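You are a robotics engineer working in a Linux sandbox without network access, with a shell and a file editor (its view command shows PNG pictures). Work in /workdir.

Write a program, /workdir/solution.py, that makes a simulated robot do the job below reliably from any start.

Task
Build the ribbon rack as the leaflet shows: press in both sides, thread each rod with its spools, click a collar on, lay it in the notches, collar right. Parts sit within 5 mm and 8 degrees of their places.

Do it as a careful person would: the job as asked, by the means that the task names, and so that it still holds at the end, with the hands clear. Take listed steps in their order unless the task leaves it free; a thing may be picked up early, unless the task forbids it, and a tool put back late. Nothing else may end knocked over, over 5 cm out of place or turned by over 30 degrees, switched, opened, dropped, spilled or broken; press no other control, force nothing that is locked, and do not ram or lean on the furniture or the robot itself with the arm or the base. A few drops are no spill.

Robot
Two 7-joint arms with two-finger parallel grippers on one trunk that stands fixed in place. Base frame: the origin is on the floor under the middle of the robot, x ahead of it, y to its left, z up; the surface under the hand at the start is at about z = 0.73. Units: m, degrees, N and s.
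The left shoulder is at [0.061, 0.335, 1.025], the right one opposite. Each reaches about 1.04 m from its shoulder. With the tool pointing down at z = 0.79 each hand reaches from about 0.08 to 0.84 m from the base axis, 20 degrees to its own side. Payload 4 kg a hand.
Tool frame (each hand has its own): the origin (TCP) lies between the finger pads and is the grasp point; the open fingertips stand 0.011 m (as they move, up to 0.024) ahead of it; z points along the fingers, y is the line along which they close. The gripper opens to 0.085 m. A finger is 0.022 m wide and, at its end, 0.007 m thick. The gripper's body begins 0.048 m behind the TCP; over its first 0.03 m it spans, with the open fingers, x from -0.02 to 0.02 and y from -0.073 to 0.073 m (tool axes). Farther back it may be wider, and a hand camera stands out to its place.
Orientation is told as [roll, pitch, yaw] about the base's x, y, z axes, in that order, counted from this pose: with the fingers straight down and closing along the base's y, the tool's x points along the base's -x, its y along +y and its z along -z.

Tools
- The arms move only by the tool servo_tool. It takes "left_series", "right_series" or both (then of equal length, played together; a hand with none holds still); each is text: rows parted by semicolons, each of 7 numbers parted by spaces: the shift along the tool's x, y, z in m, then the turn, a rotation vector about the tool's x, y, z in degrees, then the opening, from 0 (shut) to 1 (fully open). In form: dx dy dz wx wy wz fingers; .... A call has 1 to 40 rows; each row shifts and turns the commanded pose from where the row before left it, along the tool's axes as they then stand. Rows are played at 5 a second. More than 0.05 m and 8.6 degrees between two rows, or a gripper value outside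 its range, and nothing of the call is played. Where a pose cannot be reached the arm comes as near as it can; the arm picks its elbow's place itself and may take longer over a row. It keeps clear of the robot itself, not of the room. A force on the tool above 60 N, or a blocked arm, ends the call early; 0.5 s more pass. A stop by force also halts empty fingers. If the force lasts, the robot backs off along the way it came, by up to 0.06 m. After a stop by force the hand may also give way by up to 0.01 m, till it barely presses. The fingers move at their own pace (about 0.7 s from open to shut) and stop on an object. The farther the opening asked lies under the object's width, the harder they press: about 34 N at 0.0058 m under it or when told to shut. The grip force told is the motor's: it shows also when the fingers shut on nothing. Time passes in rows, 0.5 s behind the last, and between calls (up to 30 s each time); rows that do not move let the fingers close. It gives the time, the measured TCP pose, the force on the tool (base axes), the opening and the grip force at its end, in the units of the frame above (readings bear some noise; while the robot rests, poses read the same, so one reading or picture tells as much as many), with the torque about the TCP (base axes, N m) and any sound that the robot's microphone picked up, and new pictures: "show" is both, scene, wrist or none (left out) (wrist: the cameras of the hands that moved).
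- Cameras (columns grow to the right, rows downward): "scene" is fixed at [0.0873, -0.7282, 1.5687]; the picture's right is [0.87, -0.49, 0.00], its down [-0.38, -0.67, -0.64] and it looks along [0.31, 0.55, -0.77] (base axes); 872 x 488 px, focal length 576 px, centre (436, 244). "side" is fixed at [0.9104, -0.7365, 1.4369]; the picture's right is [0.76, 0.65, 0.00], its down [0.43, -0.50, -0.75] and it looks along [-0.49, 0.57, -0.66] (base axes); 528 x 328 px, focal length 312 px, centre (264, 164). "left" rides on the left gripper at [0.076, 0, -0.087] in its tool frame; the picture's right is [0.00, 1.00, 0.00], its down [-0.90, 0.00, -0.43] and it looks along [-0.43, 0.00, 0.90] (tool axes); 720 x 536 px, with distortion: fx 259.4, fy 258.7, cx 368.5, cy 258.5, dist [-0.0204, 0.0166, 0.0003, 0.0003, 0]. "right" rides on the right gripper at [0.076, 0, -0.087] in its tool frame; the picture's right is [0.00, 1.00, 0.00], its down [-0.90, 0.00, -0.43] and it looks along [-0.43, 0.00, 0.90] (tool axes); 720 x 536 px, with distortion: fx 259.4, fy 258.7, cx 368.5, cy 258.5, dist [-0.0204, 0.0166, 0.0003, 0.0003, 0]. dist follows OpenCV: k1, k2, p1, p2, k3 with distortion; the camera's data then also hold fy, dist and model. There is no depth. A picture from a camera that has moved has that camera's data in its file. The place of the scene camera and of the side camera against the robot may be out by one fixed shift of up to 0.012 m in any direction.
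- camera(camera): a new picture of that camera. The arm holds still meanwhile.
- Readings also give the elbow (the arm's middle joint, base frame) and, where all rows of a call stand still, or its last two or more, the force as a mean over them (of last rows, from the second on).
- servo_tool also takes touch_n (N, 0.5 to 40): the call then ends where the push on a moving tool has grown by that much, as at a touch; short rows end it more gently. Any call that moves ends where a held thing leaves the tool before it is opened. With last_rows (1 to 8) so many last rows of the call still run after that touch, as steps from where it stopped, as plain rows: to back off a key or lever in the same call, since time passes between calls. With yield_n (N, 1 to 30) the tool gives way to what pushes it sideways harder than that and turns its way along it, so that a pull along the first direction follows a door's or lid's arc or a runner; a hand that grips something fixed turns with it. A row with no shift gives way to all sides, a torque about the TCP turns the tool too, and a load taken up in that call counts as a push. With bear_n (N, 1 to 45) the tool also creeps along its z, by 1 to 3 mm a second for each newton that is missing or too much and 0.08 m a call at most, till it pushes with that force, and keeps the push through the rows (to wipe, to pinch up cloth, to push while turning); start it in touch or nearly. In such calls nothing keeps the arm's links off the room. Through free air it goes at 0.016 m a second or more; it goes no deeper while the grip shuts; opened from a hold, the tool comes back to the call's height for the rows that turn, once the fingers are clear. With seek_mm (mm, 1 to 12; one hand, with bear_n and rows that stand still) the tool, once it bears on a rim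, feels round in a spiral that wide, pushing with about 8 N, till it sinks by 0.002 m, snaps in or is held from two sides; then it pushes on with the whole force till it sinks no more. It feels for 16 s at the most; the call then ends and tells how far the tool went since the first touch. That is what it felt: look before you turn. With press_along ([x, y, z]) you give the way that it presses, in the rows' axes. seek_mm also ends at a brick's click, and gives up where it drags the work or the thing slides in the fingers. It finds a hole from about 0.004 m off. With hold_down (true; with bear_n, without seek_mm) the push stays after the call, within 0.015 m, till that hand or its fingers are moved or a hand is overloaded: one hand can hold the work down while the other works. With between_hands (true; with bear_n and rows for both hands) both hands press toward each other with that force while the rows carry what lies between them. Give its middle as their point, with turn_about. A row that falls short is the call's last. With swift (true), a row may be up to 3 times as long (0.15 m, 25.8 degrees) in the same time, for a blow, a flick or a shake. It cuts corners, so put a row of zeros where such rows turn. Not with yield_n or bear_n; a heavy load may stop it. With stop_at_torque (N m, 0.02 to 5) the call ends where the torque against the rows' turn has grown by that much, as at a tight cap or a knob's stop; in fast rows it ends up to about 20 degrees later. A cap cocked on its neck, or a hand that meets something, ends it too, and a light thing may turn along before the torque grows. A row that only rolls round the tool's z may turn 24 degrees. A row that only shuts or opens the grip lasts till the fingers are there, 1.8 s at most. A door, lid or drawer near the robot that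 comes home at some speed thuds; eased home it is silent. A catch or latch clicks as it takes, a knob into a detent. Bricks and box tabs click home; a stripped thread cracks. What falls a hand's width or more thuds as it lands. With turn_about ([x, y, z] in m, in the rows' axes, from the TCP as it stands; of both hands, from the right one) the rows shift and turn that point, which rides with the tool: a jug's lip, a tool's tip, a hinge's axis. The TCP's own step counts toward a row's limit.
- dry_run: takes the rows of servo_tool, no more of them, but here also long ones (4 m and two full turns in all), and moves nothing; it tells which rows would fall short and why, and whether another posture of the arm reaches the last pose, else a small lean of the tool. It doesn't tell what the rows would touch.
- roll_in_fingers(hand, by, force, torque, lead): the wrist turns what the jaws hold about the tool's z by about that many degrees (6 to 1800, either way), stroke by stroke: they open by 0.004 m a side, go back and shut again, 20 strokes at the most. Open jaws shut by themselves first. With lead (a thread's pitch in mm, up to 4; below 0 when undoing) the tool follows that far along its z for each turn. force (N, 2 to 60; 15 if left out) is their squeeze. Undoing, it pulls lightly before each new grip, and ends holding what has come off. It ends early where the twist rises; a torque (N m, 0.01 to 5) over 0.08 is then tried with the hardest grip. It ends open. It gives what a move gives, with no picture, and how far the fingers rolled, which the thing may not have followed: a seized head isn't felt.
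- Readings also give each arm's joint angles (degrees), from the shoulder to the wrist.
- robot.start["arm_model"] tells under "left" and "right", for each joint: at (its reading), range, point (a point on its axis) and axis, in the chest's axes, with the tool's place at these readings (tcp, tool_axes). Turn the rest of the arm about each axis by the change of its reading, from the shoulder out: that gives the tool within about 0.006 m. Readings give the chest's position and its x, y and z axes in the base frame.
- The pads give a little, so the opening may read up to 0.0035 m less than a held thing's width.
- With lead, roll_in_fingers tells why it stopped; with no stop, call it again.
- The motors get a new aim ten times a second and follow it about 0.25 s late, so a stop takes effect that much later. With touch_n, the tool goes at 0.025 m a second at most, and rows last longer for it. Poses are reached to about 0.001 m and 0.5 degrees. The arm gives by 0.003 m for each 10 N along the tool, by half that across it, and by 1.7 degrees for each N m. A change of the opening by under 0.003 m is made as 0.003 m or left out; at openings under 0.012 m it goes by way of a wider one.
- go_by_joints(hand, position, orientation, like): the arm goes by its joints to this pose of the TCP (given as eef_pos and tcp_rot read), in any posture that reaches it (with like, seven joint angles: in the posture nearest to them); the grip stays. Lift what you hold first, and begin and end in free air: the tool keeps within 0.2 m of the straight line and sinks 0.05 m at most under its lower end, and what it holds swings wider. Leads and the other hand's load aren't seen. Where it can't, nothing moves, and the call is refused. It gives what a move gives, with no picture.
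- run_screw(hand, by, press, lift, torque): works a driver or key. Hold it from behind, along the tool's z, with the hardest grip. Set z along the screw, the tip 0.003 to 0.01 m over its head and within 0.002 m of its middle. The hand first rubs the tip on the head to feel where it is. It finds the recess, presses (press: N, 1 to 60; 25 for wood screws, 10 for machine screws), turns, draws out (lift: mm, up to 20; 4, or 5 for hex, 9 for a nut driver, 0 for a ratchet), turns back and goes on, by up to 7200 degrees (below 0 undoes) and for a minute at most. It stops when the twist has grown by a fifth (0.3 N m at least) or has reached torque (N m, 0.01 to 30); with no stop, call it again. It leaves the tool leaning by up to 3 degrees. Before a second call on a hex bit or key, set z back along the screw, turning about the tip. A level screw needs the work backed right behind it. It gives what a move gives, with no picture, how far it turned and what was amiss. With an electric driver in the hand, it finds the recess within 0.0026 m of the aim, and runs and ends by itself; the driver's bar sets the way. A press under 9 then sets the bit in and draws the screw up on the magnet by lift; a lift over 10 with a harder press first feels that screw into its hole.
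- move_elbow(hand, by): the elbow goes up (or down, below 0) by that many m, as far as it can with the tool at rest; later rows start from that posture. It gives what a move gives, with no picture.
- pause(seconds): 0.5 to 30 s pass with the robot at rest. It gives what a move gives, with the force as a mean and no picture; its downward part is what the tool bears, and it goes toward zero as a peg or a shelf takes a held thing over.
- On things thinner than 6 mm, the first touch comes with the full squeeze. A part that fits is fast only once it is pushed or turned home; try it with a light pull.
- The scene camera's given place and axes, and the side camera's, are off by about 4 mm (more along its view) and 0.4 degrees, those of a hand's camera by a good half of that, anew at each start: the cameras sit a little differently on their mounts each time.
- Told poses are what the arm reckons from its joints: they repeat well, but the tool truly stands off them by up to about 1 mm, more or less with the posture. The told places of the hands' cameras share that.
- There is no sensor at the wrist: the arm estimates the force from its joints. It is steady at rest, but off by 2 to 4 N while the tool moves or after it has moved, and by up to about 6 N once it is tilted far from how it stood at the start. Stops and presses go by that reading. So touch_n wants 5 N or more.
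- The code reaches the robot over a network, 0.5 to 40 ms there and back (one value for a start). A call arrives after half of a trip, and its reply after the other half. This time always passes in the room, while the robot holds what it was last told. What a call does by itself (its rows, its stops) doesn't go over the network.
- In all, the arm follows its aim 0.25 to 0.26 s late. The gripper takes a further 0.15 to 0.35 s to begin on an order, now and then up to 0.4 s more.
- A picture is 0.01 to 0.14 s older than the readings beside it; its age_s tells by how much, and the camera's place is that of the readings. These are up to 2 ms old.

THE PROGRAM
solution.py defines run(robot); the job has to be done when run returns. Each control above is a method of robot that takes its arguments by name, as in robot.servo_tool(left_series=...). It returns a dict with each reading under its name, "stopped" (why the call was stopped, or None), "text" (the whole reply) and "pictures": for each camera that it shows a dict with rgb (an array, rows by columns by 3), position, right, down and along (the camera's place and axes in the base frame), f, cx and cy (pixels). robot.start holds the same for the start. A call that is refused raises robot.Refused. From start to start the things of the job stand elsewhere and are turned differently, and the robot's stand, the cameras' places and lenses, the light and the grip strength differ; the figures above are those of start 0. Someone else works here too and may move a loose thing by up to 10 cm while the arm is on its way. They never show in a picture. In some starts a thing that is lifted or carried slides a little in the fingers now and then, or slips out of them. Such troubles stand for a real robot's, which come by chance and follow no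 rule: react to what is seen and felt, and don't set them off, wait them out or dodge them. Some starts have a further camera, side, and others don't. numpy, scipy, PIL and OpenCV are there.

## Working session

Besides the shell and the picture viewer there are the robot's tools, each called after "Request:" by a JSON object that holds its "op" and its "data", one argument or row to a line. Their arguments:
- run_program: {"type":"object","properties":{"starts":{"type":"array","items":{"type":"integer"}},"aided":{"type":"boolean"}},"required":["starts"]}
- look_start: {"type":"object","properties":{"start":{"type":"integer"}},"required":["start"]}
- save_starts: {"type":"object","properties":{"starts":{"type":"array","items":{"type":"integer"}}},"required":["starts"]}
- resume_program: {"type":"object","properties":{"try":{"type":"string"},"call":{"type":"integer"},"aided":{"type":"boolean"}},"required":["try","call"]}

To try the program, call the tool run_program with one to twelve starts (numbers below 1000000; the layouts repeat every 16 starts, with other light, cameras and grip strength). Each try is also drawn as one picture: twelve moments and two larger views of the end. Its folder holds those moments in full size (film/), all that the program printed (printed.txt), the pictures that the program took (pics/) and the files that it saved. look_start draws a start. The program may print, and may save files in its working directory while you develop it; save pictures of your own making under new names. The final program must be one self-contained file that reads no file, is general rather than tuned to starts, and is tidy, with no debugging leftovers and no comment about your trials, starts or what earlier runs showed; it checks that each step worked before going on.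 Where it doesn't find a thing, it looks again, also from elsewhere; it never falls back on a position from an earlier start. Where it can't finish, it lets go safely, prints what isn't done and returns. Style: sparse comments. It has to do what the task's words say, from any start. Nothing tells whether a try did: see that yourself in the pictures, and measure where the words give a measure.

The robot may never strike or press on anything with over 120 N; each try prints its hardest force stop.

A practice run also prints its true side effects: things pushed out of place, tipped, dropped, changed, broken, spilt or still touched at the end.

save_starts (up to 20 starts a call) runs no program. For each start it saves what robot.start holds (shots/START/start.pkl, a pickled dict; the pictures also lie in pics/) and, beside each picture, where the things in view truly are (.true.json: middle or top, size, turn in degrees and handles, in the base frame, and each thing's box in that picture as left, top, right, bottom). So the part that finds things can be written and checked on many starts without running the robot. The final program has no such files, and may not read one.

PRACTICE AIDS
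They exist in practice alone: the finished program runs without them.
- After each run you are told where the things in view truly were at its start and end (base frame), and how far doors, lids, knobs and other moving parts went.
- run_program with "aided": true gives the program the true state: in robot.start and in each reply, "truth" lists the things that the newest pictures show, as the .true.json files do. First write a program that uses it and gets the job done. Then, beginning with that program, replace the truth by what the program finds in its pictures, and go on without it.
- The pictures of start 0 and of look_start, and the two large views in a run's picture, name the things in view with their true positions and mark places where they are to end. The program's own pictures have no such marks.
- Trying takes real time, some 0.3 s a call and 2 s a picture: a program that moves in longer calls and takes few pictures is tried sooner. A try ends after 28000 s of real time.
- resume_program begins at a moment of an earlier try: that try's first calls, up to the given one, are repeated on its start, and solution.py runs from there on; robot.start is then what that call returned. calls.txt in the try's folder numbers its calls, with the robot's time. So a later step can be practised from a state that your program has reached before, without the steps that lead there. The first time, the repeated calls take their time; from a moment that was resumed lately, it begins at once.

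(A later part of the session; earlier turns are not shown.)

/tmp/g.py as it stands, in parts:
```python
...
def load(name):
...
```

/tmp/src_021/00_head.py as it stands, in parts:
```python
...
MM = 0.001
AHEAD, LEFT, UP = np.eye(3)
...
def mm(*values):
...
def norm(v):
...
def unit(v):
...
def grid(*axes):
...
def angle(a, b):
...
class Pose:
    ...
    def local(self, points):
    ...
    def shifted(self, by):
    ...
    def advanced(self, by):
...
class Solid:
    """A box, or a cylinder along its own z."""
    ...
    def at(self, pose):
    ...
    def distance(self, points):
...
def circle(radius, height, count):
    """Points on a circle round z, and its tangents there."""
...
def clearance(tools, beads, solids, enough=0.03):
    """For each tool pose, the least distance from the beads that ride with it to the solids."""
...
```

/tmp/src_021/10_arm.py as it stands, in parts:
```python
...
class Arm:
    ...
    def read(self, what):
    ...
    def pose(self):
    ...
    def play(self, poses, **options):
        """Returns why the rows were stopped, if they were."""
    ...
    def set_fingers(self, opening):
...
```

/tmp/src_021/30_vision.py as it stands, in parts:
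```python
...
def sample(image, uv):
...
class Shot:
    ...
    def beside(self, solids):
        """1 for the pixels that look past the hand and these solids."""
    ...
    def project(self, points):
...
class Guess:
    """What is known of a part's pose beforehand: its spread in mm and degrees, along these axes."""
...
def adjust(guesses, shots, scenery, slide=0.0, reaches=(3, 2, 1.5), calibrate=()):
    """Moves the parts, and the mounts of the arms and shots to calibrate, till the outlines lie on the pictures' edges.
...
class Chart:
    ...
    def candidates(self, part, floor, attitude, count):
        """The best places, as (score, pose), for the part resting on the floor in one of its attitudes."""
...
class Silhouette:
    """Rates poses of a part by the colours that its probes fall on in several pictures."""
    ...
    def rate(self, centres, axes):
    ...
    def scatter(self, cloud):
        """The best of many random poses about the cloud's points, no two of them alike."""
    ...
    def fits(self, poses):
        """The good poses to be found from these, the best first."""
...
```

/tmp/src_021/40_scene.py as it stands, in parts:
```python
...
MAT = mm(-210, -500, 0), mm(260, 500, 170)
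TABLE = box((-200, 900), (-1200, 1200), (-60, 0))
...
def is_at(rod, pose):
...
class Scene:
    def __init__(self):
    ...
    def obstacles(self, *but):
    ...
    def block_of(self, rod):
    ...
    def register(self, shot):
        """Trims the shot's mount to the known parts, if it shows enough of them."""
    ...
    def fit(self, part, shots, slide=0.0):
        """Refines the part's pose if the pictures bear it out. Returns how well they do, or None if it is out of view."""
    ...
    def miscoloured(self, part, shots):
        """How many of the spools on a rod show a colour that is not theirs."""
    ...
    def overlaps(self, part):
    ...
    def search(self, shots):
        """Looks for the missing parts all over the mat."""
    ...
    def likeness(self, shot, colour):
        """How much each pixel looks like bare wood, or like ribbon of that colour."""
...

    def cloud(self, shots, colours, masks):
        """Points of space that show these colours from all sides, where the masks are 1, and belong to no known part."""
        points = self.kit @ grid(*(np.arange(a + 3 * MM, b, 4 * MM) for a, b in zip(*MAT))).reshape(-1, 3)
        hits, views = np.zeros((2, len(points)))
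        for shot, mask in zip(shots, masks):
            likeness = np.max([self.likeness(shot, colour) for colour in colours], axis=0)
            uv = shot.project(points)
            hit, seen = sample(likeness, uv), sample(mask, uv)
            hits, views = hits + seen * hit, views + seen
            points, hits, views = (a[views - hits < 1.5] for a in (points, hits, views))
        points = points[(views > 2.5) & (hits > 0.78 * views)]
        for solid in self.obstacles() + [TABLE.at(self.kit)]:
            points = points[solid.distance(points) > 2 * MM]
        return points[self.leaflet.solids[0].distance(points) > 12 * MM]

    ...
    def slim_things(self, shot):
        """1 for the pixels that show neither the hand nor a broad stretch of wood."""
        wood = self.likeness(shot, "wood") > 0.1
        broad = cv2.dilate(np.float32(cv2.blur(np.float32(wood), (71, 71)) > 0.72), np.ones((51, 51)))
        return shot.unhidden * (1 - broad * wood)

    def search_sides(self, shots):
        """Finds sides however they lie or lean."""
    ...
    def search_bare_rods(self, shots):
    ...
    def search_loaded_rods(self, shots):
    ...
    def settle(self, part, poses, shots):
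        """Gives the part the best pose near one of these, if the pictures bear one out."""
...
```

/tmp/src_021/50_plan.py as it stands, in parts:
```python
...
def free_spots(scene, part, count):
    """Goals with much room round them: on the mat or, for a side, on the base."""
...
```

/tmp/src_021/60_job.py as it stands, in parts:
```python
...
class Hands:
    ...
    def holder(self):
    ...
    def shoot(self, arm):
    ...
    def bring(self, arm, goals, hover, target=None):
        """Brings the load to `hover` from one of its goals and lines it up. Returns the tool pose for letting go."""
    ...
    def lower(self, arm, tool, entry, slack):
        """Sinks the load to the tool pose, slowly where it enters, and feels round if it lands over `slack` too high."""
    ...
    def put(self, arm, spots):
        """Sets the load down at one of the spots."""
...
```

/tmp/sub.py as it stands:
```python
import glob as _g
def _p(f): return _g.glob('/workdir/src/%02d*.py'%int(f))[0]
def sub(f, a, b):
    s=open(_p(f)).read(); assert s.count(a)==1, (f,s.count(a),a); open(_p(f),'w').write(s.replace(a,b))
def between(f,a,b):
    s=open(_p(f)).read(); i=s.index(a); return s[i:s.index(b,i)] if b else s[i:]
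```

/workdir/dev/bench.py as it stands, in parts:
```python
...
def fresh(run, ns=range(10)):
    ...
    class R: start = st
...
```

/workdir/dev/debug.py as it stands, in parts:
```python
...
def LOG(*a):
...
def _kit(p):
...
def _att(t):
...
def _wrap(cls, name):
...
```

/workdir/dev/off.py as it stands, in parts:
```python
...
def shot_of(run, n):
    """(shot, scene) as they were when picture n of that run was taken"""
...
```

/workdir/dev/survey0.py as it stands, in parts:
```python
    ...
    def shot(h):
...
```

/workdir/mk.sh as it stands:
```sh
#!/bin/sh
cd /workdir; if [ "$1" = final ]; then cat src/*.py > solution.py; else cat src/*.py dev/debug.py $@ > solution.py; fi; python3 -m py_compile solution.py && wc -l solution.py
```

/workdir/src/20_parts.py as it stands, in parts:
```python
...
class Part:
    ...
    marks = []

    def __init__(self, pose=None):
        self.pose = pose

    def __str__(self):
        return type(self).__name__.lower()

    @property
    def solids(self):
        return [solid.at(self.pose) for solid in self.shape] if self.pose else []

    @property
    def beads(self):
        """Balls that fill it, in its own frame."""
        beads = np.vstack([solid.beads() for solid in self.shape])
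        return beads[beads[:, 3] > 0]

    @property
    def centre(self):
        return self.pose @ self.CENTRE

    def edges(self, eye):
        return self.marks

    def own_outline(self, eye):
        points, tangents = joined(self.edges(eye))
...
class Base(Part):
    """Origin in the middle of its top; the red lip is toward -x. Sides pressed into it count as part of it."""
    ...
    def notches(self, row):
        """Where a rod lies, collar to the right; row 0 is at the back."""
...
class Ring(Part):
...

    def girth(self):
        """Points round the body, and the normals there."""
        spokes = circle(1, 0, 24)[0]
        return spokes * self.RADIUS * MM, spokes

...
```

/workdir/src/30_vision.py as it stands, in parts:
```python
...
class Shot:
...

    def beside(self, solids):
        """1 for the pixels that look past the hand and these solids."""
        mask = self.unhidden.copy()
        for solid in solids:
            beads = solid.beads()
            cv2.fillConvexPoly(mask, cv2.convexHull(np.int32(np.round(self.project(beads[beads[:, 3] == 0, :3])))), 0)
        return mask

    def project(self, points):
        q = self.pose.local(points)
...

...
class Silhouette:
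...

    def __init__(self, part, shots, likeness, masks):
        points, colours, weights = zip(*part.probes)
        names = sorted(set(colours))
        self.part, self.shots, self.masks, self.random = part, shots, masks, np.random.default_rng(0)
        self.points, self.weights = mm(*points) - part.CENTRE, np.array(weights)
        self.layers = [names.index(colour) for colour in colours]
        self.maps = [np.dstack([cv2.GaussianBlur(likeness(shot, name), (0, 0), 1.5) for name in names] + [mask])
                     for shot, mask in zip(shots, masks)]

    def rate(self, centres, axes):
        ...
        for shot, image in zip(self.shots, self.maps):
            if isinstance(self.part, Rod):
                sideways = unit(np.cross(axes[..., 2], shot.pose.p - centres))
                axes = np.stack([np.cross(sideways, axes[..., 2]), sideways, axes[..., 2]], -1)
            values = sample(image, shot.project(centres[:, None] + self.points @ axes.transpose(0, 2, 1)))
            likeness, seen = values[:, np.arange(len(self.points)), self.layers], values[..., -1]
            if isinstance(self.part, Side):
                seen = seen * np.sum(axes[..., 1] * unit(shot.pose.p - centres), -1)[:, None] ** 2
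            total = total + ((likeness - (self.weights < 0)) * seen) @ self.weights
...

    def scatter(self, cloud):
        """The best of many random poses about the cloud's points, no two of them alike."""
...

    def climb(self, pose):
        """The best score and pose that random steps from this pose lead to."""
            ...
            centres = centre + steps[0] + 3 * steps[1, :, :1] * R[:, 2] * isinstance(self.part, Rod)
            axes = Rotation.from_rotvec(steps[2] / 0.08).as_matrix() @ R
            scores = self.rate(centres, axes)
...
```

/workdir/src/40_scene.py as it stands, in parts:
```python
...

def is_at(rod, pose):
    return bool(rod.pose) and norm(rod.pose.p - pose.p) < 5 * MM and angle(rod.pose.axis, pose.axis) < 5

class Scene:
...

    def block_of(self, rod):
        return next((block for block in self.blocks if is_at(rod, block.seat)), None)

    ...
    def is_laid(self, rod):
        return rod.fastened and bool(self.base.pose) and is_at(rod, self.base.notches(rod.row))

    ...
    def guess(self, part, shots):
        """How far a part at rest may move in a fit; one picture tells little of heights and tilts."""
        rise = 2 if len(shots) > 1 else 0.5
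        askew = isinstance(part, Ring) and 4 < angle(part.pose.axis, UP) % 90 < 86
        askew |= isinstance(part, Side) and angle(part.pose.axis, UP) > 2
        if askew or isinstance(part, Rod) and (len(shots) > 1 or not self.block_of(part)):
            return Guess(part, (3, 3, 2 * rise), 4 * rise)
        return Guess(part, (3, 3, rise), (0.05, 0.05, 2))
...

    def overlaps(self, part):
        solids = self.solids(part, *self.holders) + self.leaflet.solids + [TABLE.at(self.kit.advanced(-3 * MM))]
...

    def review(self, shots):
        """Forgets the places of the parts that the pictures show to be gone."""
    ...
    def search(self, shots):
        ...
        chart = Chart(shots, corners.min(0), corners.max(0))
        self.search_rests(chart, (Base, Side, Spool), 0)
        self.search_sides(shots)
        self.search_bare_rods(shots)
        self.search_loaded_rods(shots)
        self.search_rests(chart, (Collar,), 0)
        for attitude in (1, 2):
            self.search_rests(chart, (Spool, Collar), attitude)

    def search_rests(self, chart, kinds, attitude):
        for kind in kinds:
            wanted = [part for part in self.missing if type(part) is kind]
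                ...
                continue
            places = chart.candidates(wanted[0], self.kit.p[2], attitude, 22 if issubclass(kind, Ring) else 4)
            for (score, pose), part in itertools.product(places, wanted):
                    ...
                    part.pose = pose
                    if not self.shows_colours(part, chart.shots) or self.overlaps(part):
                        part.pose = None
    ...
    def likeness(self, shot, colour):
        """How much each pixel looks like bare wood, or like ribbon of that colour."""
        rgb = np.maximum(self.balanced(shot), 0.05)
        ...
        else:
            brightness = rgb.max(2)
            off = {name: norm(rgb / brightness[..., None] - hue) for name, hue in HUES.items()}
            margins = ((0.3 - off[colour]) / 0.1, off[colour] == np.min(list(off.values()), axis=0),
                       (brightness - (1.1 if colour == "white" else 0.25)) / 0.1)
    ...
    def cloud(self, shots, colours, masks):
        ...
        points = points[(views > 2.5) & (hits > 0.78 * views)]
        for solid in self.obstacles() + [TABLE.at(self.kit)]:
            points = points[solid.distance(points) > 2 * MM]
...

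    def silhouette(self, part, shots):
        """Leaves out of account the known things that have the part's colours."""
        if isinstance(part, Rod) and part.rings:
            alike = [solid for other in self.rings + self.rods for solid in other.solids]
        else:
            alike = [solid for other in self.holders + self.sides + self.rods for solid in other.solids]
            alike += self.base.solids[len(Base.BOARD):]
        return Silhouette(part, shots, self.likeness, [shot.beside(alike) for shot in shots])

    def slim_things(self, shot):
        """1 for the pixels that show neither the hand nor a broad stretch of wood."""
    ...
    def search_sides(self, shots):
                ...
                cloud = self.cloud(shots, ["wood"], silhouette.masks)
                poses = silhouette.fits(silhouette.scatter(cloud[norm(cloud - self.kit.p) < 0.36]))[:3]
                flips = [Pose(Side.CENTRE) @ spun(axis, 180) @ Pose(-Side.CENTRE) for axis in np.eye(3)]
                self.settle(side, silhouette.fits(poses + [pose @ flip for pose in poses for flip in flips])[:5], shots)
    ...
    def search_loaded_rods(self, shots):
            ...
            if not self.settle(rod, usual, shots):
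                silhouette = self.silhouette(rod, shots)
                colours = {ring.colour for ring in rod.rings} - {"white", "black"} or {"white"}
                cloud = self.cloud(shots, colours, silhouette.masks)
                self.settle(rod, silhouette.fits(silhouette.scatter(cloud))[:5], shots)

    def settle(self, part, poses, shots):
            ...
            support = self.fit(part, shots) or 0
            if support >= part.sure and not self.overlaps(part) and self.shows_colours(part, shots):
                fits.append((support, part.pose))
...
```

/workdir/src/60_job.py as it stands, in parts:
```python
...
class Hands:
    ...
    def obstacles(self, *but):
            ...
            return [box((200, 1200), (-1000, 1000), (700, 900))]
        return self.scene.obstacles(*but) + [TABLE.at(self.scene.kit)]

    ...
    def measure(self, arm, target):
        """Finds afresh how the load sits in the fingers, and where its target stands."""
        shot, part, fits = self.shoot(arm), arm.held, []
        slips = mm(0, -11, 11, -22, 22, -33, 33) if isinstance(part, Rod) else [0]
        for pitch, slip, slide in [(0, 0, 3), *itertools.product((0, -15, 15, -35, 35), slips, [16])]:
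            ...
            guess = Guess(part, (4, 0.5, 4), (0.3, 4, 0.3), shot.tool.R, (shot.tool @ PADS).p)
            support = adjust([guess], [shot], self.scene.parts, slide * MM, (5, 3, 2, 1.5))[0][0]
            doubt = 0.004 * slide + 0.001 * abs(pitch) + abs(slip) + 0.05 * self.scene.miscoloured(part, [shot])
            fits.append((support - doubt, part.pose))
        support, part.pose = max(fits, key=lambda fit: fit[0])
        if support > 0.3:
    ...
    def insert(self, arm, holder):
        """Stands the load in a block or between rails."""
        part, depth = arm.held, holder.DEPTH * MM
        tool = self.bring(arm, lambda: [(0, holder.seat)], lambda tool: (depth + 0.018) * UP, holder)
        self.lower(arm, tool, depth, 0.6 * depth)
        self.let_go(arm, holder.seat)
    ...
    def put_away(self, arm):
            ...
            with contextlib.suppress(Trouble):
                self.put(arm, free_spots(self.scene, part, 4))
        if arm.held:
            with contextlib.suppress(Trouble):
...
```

View /workdir/v/x.png

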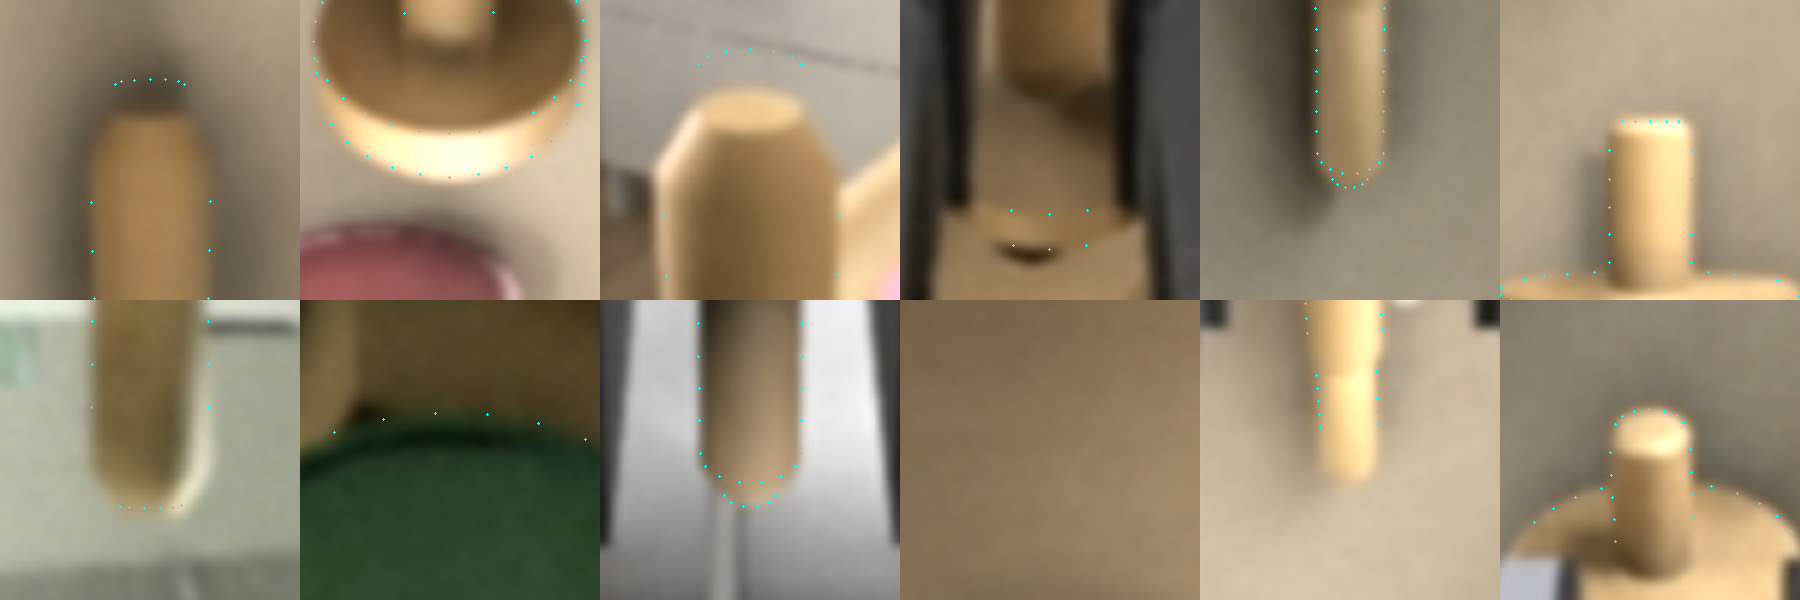

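```bash
cd /workdir && cat > /tmp/e.py <<'E'
exec(open('/tmp/sub.py').read())
sub(60,"""        shot, part, fits = self.shoot(arm), arm.held, []
""","""        shot, part, fits, usual = self.shoot(arm), arm.held, [], 0
""")
sub(60,"""            support = adjust([guess], [shot], self.scene.parts, slide * MM, (5, 3, 2, 1.5))[0][0]
            doubt = 0.004 * slide + 0.001 * abs(pitch) + abs(slip) + 0.05 * self.scene.miscoloured(part, [shot])
            fits.append((support - doubt, part.pose))
""","""            [support], [count] = adjust([guess], [shot], self.scene.parts, slide * MM, (5, 3, 2, 1.5))
            usual = usual or max(count, 1)
            doubt = 0.004 * slide + 0.001 * abs(pitch) + abs(slip) + 0.05 * self.scene.miscoloured(part, [shot])
            fits.append((support * min(count / usual, 1) ** 0.5 - doubt, part.pose))
""")
sub(60,"""        part, depth = arm.held, holder.DEPTH * MM
        tool = self.bring(arm, lambda: [(0, holder.seat)], lambda tool: (depth + 0.018) * UP, holder)
        self.lower""","""        part, depth, surveyed = arm.held, holder.DEPTH * MM, holder.pose
        try:
            tool = self.bring(arm, lambda: [(0, holder.seat)], lambda tool: (depth + 0.018) * UP, holder)
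        finally:
            holder.pose = surveyed
        self.lower""")
sub(40,"""        rise = 2 if len(shots) > 1 else 0.5
""","""        rise = 2 if len(shots) > 1 else 0.5
        if len(shots) == 1 and (isinstance(part, Block) or isinstance(part, Rod) and self.block_of(part)):
            return Guess(part, 1.2, (0.05, 0.05, 1))
""")
sub(40,"""        if askew or isinstance(part, Rod) and (len(shots) > 1 or not self.block_of(part)):
""","""        if askew or isinstance(part, Rod):
""")
sub(40,"""def is_at(rod, pose):
    return bool(rod.pose) and norm(rod.pose.p - pose.p) < 5 * MM and""","""def is_at(rod, pose, within):
    return bool(rod.pose) and norm(rod.pose.p - pose.p) < within and""")
sub(40,"is_at(rod, block.seat))","is_at(rod, block.seat, 9 * MM))")
sub(40,"is_at(rod, self.base.notches(rod.row))","is_at(rod, self.base.notches(rod.row), 5 * MM)")
sub(60,"""                self.put(arm, free_spots(self.scene, part, 4))
""","""                spots = itertools.product(mm(0, 6, 15, 30), free_spots(self.scene, part, 4))
                self.put(arm, [(cost + 150 * lift, spot.shifted(lift * UP)) for lift, (cost, spot) in spots])
""")
E
python3 /tmp/e.py
cat > /tmp/v.py <<'E'
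exec(open('/workdir/dev/off.py').read())
import re
for run in sorted(glob.glob('/workdir/runs/02[1]_*')+glob.glob('/workdir/runs/017_*')):
    L=open(run+'/log.txt').read().splitlines(); name=run.split('/')[-1]; out=[]; out2=[]
    for a,b in zip(L,L[1:]):
        m=re.search(r'shot (\d+)',a)
        if m and 'fit block' in b:
            s,W=shot_of(name,int(m.group(1)))
            s.arm.held.pose=s.tool@s.arm.hold
            k=min(W.blocks,key=lambda k:norm(k.pose.p-s.arm.held.pose.p)); p0=k.pose.p; r=W.fit(k,[s],3*MM)
            if r: out.append('%d %s>%s'%(r*100,re.search(r'\[.*\]',b).group(0),((k.pose.p-p0)*1e3).round(1)))
    print(name,*out,sep=' | ')
E
python3 /tmp/v.py
```

```text
Traceback (most recent call last):
  File "/tmp/v.py", line 10, in <module>
    k=min(W.blocks,key=lambda k:norm(k.pose.p-s.arm.held.pose.p)); p0=k.pose.p; r=W.fit(k,[s],3*MM)
                                                                                  ~~~~~^^^^^^^^^^^^
  File "/workdir/src/40_scene.py", line 140, in fit
    support, count = (a[0] for a in adjust([guess], shots, self.parts, slide))
                                                           ^^^^^^^^^^
  File "/workdir/src/40_scene.py", line 43, in parts
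    return self.holders + [part for part in self.movable if part.pose]
           ^^^^^^^^^^^^
  File "/workdir/src/40_scene.py", line 35, in holders
    return self.blocks + self.rails
                         ^^^^^^^^^^
AttributeError: 'Scene' object has no attribute 'rails'
```

```bash
cd /workdir && sed -i 's/    shot = Shot(s\[.pic.\], a); a.bias = np.zeros(6)/    W.__dict__.setdefault("rails", [Rails(W.kit @ Pose(mm(3.75, y, 9))) for y in (-125, -175)] if W.kit else [])\n&/' dev/off.py && python3 /tmp/v.py
```

```text
017_start59 | 60 [ 0.1 -0.9  0.2]>[0.3 0.2 0.9]
017_start60
017_start61 | 65 [-2.4 -0.5  0.2]>[-1.5 -0.3 -0.4]
017_start62 | 56 [-0.1 -2.1  0.2]>[ 0.  -0.9  0.2] | 69 [ 0.1 -0.1  0.2]>[-0.2  0.3  0.5]
017_start63
017_start70 | 62 [ 0.4 -1.5  0.1]>[ 0.8 -0.7 -0.3]
021_start50 | 67 [-0.  -1.6  0.4]>[ 0.1 -1.   0.2]
021_start53 | 53 [-5.7  0.3 -0.1]>[-0.5  1.  -1. ] | 73 [-0.6  0.2  0.5]>[-0.5  0.2  0.5] | 21 [0. 0. 0.]>[0. 0. 0.] | 23 [0. 0. 0.]>[0. 0. 0.] | 41 [6.5 1.8 0. ]>[0. 0. 0.] | 78 [0.3 0.4 0.2]>[0.4 0.5 0.4]
021_start56 | 75 [-0.4 -2.   0.1]>[ 0.  -1.2 -0.4]
021_start75 | 55 [-1.1 -0.3  0.1]>[-1.  -0.1  0.3]
021_start77 | 57 [-2.  -0.3  0.1]>[-1.1 -0.1 -0.5]
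021_start78 | 59 [-0.   1.3 -0.2]>[ 0.   0.2 -0.2] | 52 [ 0.7 -0.7  0.1]>[ 0.6 -0.6  0.2]
```

```bash
cd /workdir && cat > /tmp/e.py <<'E'
exec(open('/tmp/sub.py').read())
sub(20,'''    def girth(self):
''','''    @property
    def probes(self):
        """With the near face at +z and x toward the eye."""
        r, h, spokes = self.RADIUS, self.HEIGHT / 2, circle(1, 0, 8)[0]
        inside = [0.75 * r * spoke + h * UP for spoke in spokes] + [0.9 * r * spoke - 0.5 * h * UP for spoke in spokes[[-1, 0, 1]]]
        outside = [(r + 5) * spoke - np.sign(spoke[0].round(1)) * (h + 2) * UP for spoke in spokes]
        hub = [(self.HUB + self.BORE) / 2 * spoke + h * UP for spoke in spokes if self.HUB > self.BORE]
        return [(p, self.colour, 1) for p in inside] + [(p, self.colour, -1) for p in outside] + [(p, "wood", 0.7) for p in hub]

    def girth(self):
''')
sub(30,'''            if isinstance(self.part, Rod):
                sideways = unit(np.cross(axes[..., 2], shot.pose.p - centres))
                axes = np.stack([np.cross(sideways, axes[..., 2]), sideways, axes[..., 2]], -1)
''','''            along, toward = axes[..., 2], unit(shot.pose.p - centres)
            if isinstance(self.part, Ring):
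                along = along * np.sign(np.sum(along * toward, -1, keepdims=True))
            if not isinstance(self.part, Side):
                sideways = unit(np.cross(along, toward))
                axes = np.stack([np.cross(sideways, along), sideways, along], -1)
''')
sub(30,"np.sum(axes[..., 1] * unit(shot.pose.p - centres), -1)[:, None] ** 2","np.sum(axes[..., 1] * toward, -1, keepdims=True) ** 2")
sub(30,"steps[2] / 0.08)","steps[2] / min(np.abs(self.points).max(), 0.08))")
sub(40,'''        self.search_rests(chart, (Base, Side, Spool), 0)
        self.search_sides(shots)
        self.search_bare_rods(shots)
        self.search_loaded_rods(shots)
        self.search_rests(chart, (Collar,), 0)
        for attitude in (1, 2):
            self.search_rests(chart, (Spool, Collar), attitude)

    def search_rests(self, chart, kinds, attitude):
''','''        self.search_rests(chart, (Base, Side, Spool))
        self.search_sides(shots)
        self.search_bare_rods(shots)
        self.search_loaded_rods(shots)
        for attitude, floor in ((0, 0), (1, 0), (2, 0), (0, Base.HEIGHT), (2, Base.HEIGHT), (1, Base.HEIGHT)):
            self.search_rests(chart, (Spool, Collar), attitude, floor * MM)
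        for ring in self.rings:
            if not ring.pose:
                self.search_by_colour(ring, [ring.colour], shots)

    def search_rests(self, chart, kinds, attitude=0, floor=0.0):
''')
sub(40,"chart.candidates(wanted[0], self.kit.p[2], attitude,","chart.candidates(wanted[0], self.kit.p[2] + floor, attitude,")
sub(40,'''        else:
            brightness = rgb.max(2)
''','''        elif colour == "black":
            margins = [(0.72 - rgb.max(2)) / 0.15, (rgb[..., 2] / rgb.max(2) - 0.8) / 0.1, (rgb.min(2) / rgb.max(2) - 0.55) / 0.1]
        else:
            brightness = rgb.max(2)
''')
sub(40,"like bare wood, or like ribbon of that colour","like bare wood, a collar, or ribbon of that colour")
sub(40,between(40,"    def silhouette(self, part, shots):","    def slim_things"),'''    def silhouette(self, part, shots):
        """For a wooden part, leaving out of account the wood that is known."""
        wood = [solid for other in self.holders + self.sides + self.rods for solid in other.solids]
        wood += self.base.solids[len(Base.BOARD):]
        return Silhouette(part, shots, self.likeness, [shot.beside(wood) for shot in shots])

''')
sub(40,'''                silhouette = self.silhouette(rod, shots)
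                colours = {ring.colour for ring in rod.rings} - {"white", "black"} or {"white"}
                cloud = self.cloud(shots, colours, silhouette.masks)
                self.settle(rod, silhouette.fits(silhouette.scatter(cloud))[:5], shots)
''','''                self.search_by_colour(rod, {ring.colour for ring in rod.rings} - {"white", "black"} or {"white"}, shots)

    def search_by_colour(self, part, colours, shots):
        """Finds a ring or a loaded rod wherever and however it lies."""
        masks = [shot.unhidden for shot in shots]
        silhouette = Silhouette(part, shots, self.likeness, masks)
        poses = silhouette.fits(silhouette.scatter(self.cloud(shots, colours, masks)))
        self.settle(part, [pose for pose in poses if not self.overlaps(part, pose, 10 * MM)][:6], shots)
''')
sub(40,between(40,"    def overlaps(self, part):","    def review"),'''    def overlaps(self, part, pose, depth=5 * MM):
        solids = self.solids(part, *self.holders) + self.leaflet.solids + [TABLE.at(self.kit.advanced(-3 * MM))]
        return clearance([pose], part.beads, solids)[0] < -depth

''')
sub(40,"or self.overlaps(part):","or self.overlaps(part, pose):")
sub(40,"not self.overlaps(part) and","not self.overlaps(part, part.pose) and")
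E
python3 /tmp/e.py
cat > /tmp/c.py <<'E'
# colour search alone on known parts
exec(open('/workdir/dev/bench.py').read())
for name in sys.argv[1:]:
    A,S=fresh(name); W,m=pickle.load(open('/tmp/H_%s.pkl'%name,'rb'))
    for a,x in zip(A.values(),m): a.mount=x
    S=S[2:]
    for s in S: W.register(s)
    out=[]; t0=time.time()
    for r in W.rings[:3]+W.rings[3::1]:
        p=r.pose; r.pose=None; W.search_by_colour(r,[r.colour],S)
        out.append('%s:%s'%(r.colour[:3],'%.0f/%.0f'%(norm(r.pose.p-p.p)*1e3,90-abs(90-angle(r.pose.axis,p.axis))) if r.pose else 'NO')); r.pose=p
    print(name,'%.0fs'%(time.time()-t0),*out,flush=True)
E
export OMP_NUM_THREADS=1 OPENBLAS_NUM_THREADS=1; (python3 /tmp/c.py 017_start59 017_start62 > /tmp/c1.txt 2>&1 &); python3 /tmp/c.py 017_start61 016_start47; cat /tmp/c1.txt; python3 /tmp/r.py 021_start78 76
```

```text
017_start61 49s bla:NO bla:0/8 bla:0/8 gre:0/0 pin:0/0 gol:0/1 blu:0/0 blu:NO whi:0/1 pin:0/0 red:0/1 red:0/1 gol:0/1 gre:0/0 whi:NO
016_start47 49s bla:1/9 bla:1/10 bla:0/10 gre:0/0 pin:0/0 gol:0/1 blu:0/0 blu:0/1 whi:NO pin:0/2 red:0/1 red:0/2 gol:0/1 gre:NO whi:NO
017_start59 49s bla:NO bla:0/7 bla:1/8 gre:0/0 pin:0/0 gol:0/1 blu:0/0 blu:NO whi:0/1 pin:0/0 red:0/1 red:0/0 gol:0/0 gre:0/1 whi:NO
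rod
16.0s
rod (array([-39.33, 106.48,  35.03]), array([-0.91,  0.39, -0.14]), array([0.34, 0.89, 0.29]), np.float64(0.583207883186763))
```

```bash
cd /workdir && cat > /tmp/e.py <<'E'
exec(open('/tmp/sub.py').read())
sub(30,between(30,"    def scatter(self, cloud):","    def climb"),'''    def scatter(self, cloud, solids):
        """The best of many random poses about the cloud's points and outside the solids, no two of them alike."""
        if not len(cloud):
            return []
        centres = self.random.choice(cloud, 15000) + self.random.normal(size=(15000, 3)) * 8 * MM
        axes = Rotation.from_quat(self.random.normal(size=(15000, 4))).as_matrix()
        scores, poses = self.rate(centres, axes), []
        scores -= np.any([solid.distance(centres) < 3 * MM for solid in solids], axis=0)
        for _ in range(16):
            best = scores.argmax()
            poses.append(Pose(centres[best], axes[best]) @ Pose(-self.part.CENTRE))
            near = norm(centres - centres[best]) < 0.03
            scores -= near * (0.03 + (angle(axes[..., 2], axes[best, :, 2]) < 30))
        return poses

''')
sub(40,"silhouette.scatter(self.cloud(shots, colours, masks))","silhouette.scatter(self.cloud(shots, colours, masks), self.surroundings())")
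sub(40,"""                poses = silhouette.fits(silhouette.scatter(cloud[norm(cloud - self.kit.p) < 0.36]))[:3]
""","""                poses = silhouette.fits(silhouette.scatter(cloud[norm(cloud - self.kit.p) < 0.36], self.surroundings()))[:3]
""")
sub(40,'''    def block_of(self, rod):''','''    def surroundings(self, *but):
        return self.obstacles(*but) + [TABLE.at(self.kit)]

    def block_of(self, rod):''')
sub(40,"for solid in self.obstacles() + [TABLE.at(self.kit)]:","for solid in self.surroundings():")
sub(60,"return self.scene.obstacles(*but) + [TABLE.at(self.scene.kit)]","return self.scene.surroundings(*but)")
E
python3 /tmp/e.py
export OMP_NUM_THREADS=1 OPENBLAS_NUM_THREADS=1; (python3 /tmp/c.py 017_start59 017_start62 > /tmp/c1.txt 2>&1 &); python3 /tmp/c.py 017_start61 016_start47; sleep 5; cat /tmp/c1.txt
```

```text
017_start61 47s bla:0/9 bla:0/8 bla:0/8 gre:0/0 pin:0/0 gol:0/1 blu:0/0 blu:NO whi:0/1 pin:0/0 red:0/1 red:0/2 gol:0/1 gre:0/0 whi:NO
016_start47 48s bla:1/9 bla:1/9 bla:0/10 gre:0/0 pin:0/0 gol:0/1 blu:0/0 blu:0/1 whi:0/1 pin:0/2 red:0/1 red:0/2 gol:0/1 gre:NO whi:NO
017_start59 47s bla:0/7 bla:0/6 bla:1/8 gre:0/0 pin:0/0 gol:0/1 blu:0/0 blu:NO whi:0/1 pin:0/0 red:0/1 red:0/0 gol:0/0 gre:0/0 whi:NO
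017_start62 47s bla:0/9 bla:0/8 bla:0/4 gre:0/0 pin:0/1 gol:0/1 blu:0/0 blu:NO whi:0/0 pin:0/0 red:0/1 red:NO gol:0/0 gre:0/1 whi:0/0
```

```bash
cd /workdir && cat > /tmp/c2.py <<'E'
exec(open('/workdir/dev/bench.py').read())
for name,idx in (('016_start47',[13,14]),('017_start62',[7,11])):
    A,S=fresh(name); W,m=pickle.load(open('/tmp/H_%s.pkl'%name,'rb'))
    for a,x in zip(A.values(),m): a.mount=x
    S=S[2:]
    for s in S: W.register(s)
    for i in idx:
        r=W.rings[i]; p=r.pose; r.pose=None; masks=[s.unhidden for s in S]
        sil=Silhouette(r,S,W.likeness,masks); C=W.cloud(S,[r.colour],masks)
        print(name,r,(W.kit.local(p.p)*1e3).round(),'cloud',len(C),(norm(C-p.p)<.03).sum(),'true %.2f'%sil.rate(p.p[None],p.R[None])[0],'views',[int(sample(s.unhidden,s.project(p.p[None]))[0]>.5) for s in S],[round(float(sample(W.likeness(s,r.colour),s.project(p@mm(18,0,11)[None]))[0]),1) for s in S])
        r.pose=p
E
python3 /tmp/c2.py
```

```text
016_start47 green spool [  18. -417.   10.] cloud 255 0 true 0.66 views [1, 1, 0, 0, 0, 0, 0, 0] [1.0, 1.0, 0.0, 0.0, 0.0, 0.0, 0.0, 0.0]
016_start47 white spool [ -70. -408.   11.] cloud 66179 628 true 0.61 views [1, 1, 0, 0, 0, 0, 1, 1] [1.0, 1.0, 0.0, 1.0, 0.0, 0.0, 1.0, 1.0]
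017_start62 blue spool [ 106. -243.   10.] cloud 108 0 true 0.64 views [1, 1, 1, 0, 0, 0, 1, 0] [1.0, 1.0, 0.0, 0.0, 0.0, 0.0, 1.0, 0.0]
017_start62 red spool [ -11. -250.   10.] cloud 263 0 true 0.68 views [1, 1, 0, 0, 0, 0, 1, 0] [1.0, 1.0, 0.0, 0.0, 0.0, 0.0, 0.0, 0.0]
```

```bash
cd /workdir && cat > /tmp/e.py <<'E'
exec(open('/tmp/sub.py').read())
sub(30,between(30,"    def beside(self, solids):","    def project"),'''    def sight(self, parts, masked=()):
        """For each pixel how far ahead the view is free of these parts; 0 on the hand and on the masked solids."""
        sight = np.full_like(self.unhidden, 9)
        beads = np.vstack([np.c_[part.pose @ part.beads[:, :3], part.beads[:, 3]] for part in parts])
        depths, uv = self.pose.local(beads[:, :3])[:, 2], np.int32(np.round(self.project(beads[:, :3])))
        for i in np.argsort(-depths)[:np.sum(depths > 0.04)]:
            cv2.circle(sight, uv[i], int(1 + beads[i, 3] * self.focal[0] / depths[i]), depths[i] + 0.01, -1)
        for beads in map(Solid.beads, masked):
            cv2.fillConvexPoly(sight, cv2.convexHull(np.int32(np.round(self.project(beads[beads[:, 3] == 0, :3])))), 0)
        return sight * (self.unhidden > 0.5)

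    def read(self, image, points):
        """The layers of the image at these points, and which of the points its last layer has in sight."""
        values = sample(image, self.project(points))
        return values[..., :-1], values[..., -1] > np.abs((points - self.pose.p) @ self.pose.axis)

''')
sub(30,"def __init__(self, part, shots, likeness, masks):","def __init__(self, part, shots, likeness, sights):")
sub(30,"self.part, self.shots, self.masks, self.random = part, shots, masks,","self.part, self.shots, self.sights, self.random = part, shots, sights,")
sub(30,"""for name in names] + [mask])
                     for shot, mask in zip(shots, masks)]""","""for name in names] + [sight])
                     for shot, sight in zip(shots, sights)]""")
sub(30,"""            values = sample(image, shot.project(centres[:, None] + self.points @ axes.transpose(0, 2, 1)))
            likeness, seen = values[:, np.arange(len(self.points)), self.layers], values[..., -1]
""","""            values, seen = shot.read(image, centres[:, None] + self.points @ axes.transpose(0, 2, 1))
            likeness = values[:, np.arange(len(self.points)), self.layers]
""")
sub(40,between(40,"    def cloud(self, shots, colours, masks):","        for solid in self.surroundings():"),'''    def cloud(self, shots, colours, sights):
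        """Points of space that show these colours in the pictures that have them in sight, and belong to no known part."""
        points = self.kit @ grid(*(np.arange(a + 3 * MM, b, 4 * MM) for a, b in zip(*MAT))).reshape(-1, 3)
        hits, views = np.zeros((2, len(points)))
        for shot, sight in zip(shots, sights):
            likeness = np.max([self.likeness(shot, colour) for colour in colours], axis=0)
            hit, seen = shot.read(np.dstack([likeness, sight]), points)
            hits, views = hits + seen * hit[:, 0], views + seen
            points, hits, views = (a[views - hits < 1.5] for a in (points, hits, views))
        points = points[(views > 1 + ("wood" in colours)) & (hits > 0.78 * views)]
''')
sub(40,"[shot.beside(wood) for shot in shots]","[shot.sight(self.parts, wood) for shot in shots]")
sub(40,"silhouette.masks","silhouette.sights")
sub(40,'''        """1 for the pixels that show neither the hand nor a broad stretch of wood."""''','''        """The picture's sight, without the broad stretches of wood."""''')
sub(40,"return shot.unhidden * (1 - broad * wood)","return shot.sight(self.parts) * (1 - broad * wood)")
sub(40,"""        masks = [shot.unhidden for shot in shots]
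        silhouette = Silhouette(part, shots, self.likeness, masks)
        poses = silhouette.fits(silhouette.scatter(self.cloud(shots, colours, masks), self.surroundings()))
""","""        silhouette = Silhouette(part, shots, self.likeness, [shot.sight(self.parts) for shot in shots])
        poses = silhouette.fits(silhouette.scatter(self.cloud(shots, colours, silhouette.sights), self.surroundings()))
""")
sub(20,"""    @property
    def beads(self):
        \"\"\"Balls that fill it""","""    @property
    def beads(self):
        \"\"\"Balls that fill it""")
E
python3 /tmp/e.py; sed -i 's/sights), self.surroundings()))/sights), self.surroundings()))/' src/40_scene.py
export OMP_NUM_THREADS=1 OPENBLAS_NUM_THREADS=1; (python3 /tmp/c.py 017_start59 017_start62 > /tmp/c1.txt 2>&1 &); python3 /tmp/c.py 017_start61 016_start47; sleep 5; cat /tmp/c1.txt
(python3 /tmp/r.py 021_start78 76 > /tmp/c1.txt 2>&1 &) ; python3 /tmp/s.py 2 5 6 8 9 10 12 14 15; cat /tmp/c1.txt
```

```text
017_start61 52s bla:0/10 bla:0/8 bla:0/6 gre:0/0 pin:0/0 gol:0/1 blu:0/0 blu:0/3 whi:0/1 pin:0/0 red:0/1 red:0/2 gol:0/1 gre:0/1 whi:NO
016_start47 52s bla:1/10 bla:1/10 bla:0/8 gre:0/0 pin:0/0 gol:0/1 blu:0/0 blu:0/1 whi:0/1 pin:0/2 red:0/1 red:0/2 gol:0/1 gre:0/1 whi:0/1
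017_start59 53s bla:0/6 bla:0/6 bla:1/8 gre:0/0 pin:0/1 gol:0/1 blu:0/0 blu:1/3 whi:0/1 pin:0/1 red:0/2 red:0/0 gol:0/0 gre:0/1 whi:NO
017_start62 51s bla:0/5 bla:0/8 bla:0/4 gre:0/0 pin:0/1 gol:0/2 blu:0/0 blu:0/1 whi:0/0 pin:0/0 red:0/0 red:1/4 gol:0/0 gre:0/1 whi:0/0
2 17s  | spools [-0.1  0.9 -0.4] max 2.4 min sup 71 | rods 1.8/78 1.7/73 1.9/72 | sides 71 74
5 17s  | spools [-0.3  1.  -0.2] max 2.1 min sup 83 | rods 1.4/73 1.9/71 1.4/77 | sides 73 73
6 19s  | spools [ 0.1  0.3 -0.1] max 1.3 min sup 74 | rods 0.8/79 0.8/71 0.7/72 | sides 63 65
8 16s  | spools [-0.4  0.9 -0.2] max 2.5 min sup 79 | rods 1.7/72 1.8/80 1.6/77 | sides 71 71
9 16s  | spools [ 0.1 -0.1 -1. ] max 1.9 min sup 72 | rods 1.6/73 0.4/73 0.4/69 | sides 71 70
10 15s  | spools [ 0.5  0.2 -0.3] max 2.2 min sup 80 | rods 0.1/72 0.9/74 0.6/75 | sides 73 73
12 15s  | spools [-0.7  0.8 -1.1] max 2.0 min sup 81 | rods 1.1/73 0.9/75 1.5/77 | sides 73 72
14 16s  | spools [ 0.6 -0.2 -0.6] max 1.5 min sup 80 | rods 0.5/78 0.6/76 0.9/76 | sides 75 74
15 16s  | spools [-0.1  0.4 -0.2] max 1.6 min sup 77 | rods 1.1/72 0.7/72 0.7/74 | sides 71 70
rod
16.1s
rod (array([-39.32, 106.48,  35.09]), array([-0.91,  0.39, -0.14]), array([-0.41, -0.82,  0.39]), np.float64(0.5868694061431964))
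```

```bash
cd /workdir && cat > dev/fault.py <<'E'

# ---- practice only: lets go of the load at a random moment of a carry
_FR = np.random.default_rng()
_FUSE = [None]
_DROPPED = set()
_ODDS = dict(side=0.5, bare=0.4, loaded=0.6, spool=0.17, collar=0.3)
_CARRY = [0]
def _kind(part):
    return ("loaded" if part.rings else "bare") if isinstance(part, Rod) else type(part).__name__.lower()
@_wrap(Hands, "take")
def _(old, self, p):
    _FUSE[0] = None
    arm = old(self, p)
    key = id(p.part), _kind(p.part)
    if key not in _DROPPED and _FR.random() < _ODDS[key[1]]:
        _DROPPED.add(key); _FUSE[0] = _FR.random()
    return arm
@_wrap(Hands, "follow_route")
def _(old, self, *a):
    _CARRY[0] = 1
    try: return old(self, *a)
    finally: _CARRY[0] = 0
@_wrap(Arm, "play")
def _(old, self, poses, **k):
    if not (self.held and _CARRY[0] and _FUSE[0] is not None): return old(self, poses, **k)
    n, _FUSE[0] = 1 + int(_FUSE[0] * (len(poses) - 1)), None
    stopped = old(self, poses[:n], **k)
    if stopped: return stopped
    LOG("INJECT", _kind(self.held), _kit((self.pose @ self.hold) @ self.held.CENTRE), _att(self.pose))
    was, held, self.held = self.opening, self.held, None
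    self.set_fingers(self.width + 4 * MM); self.play([self.pose] * 3); self.set_fingers(was); self.held = held
    if self.gap < self.width - 6 * MM: return "dropped"
    LOG("INJECT failed"); return old(self, poses[n - 1:], **k)
E
./mk.sh dev/fault.py
```

```text
2192 solution.py
```

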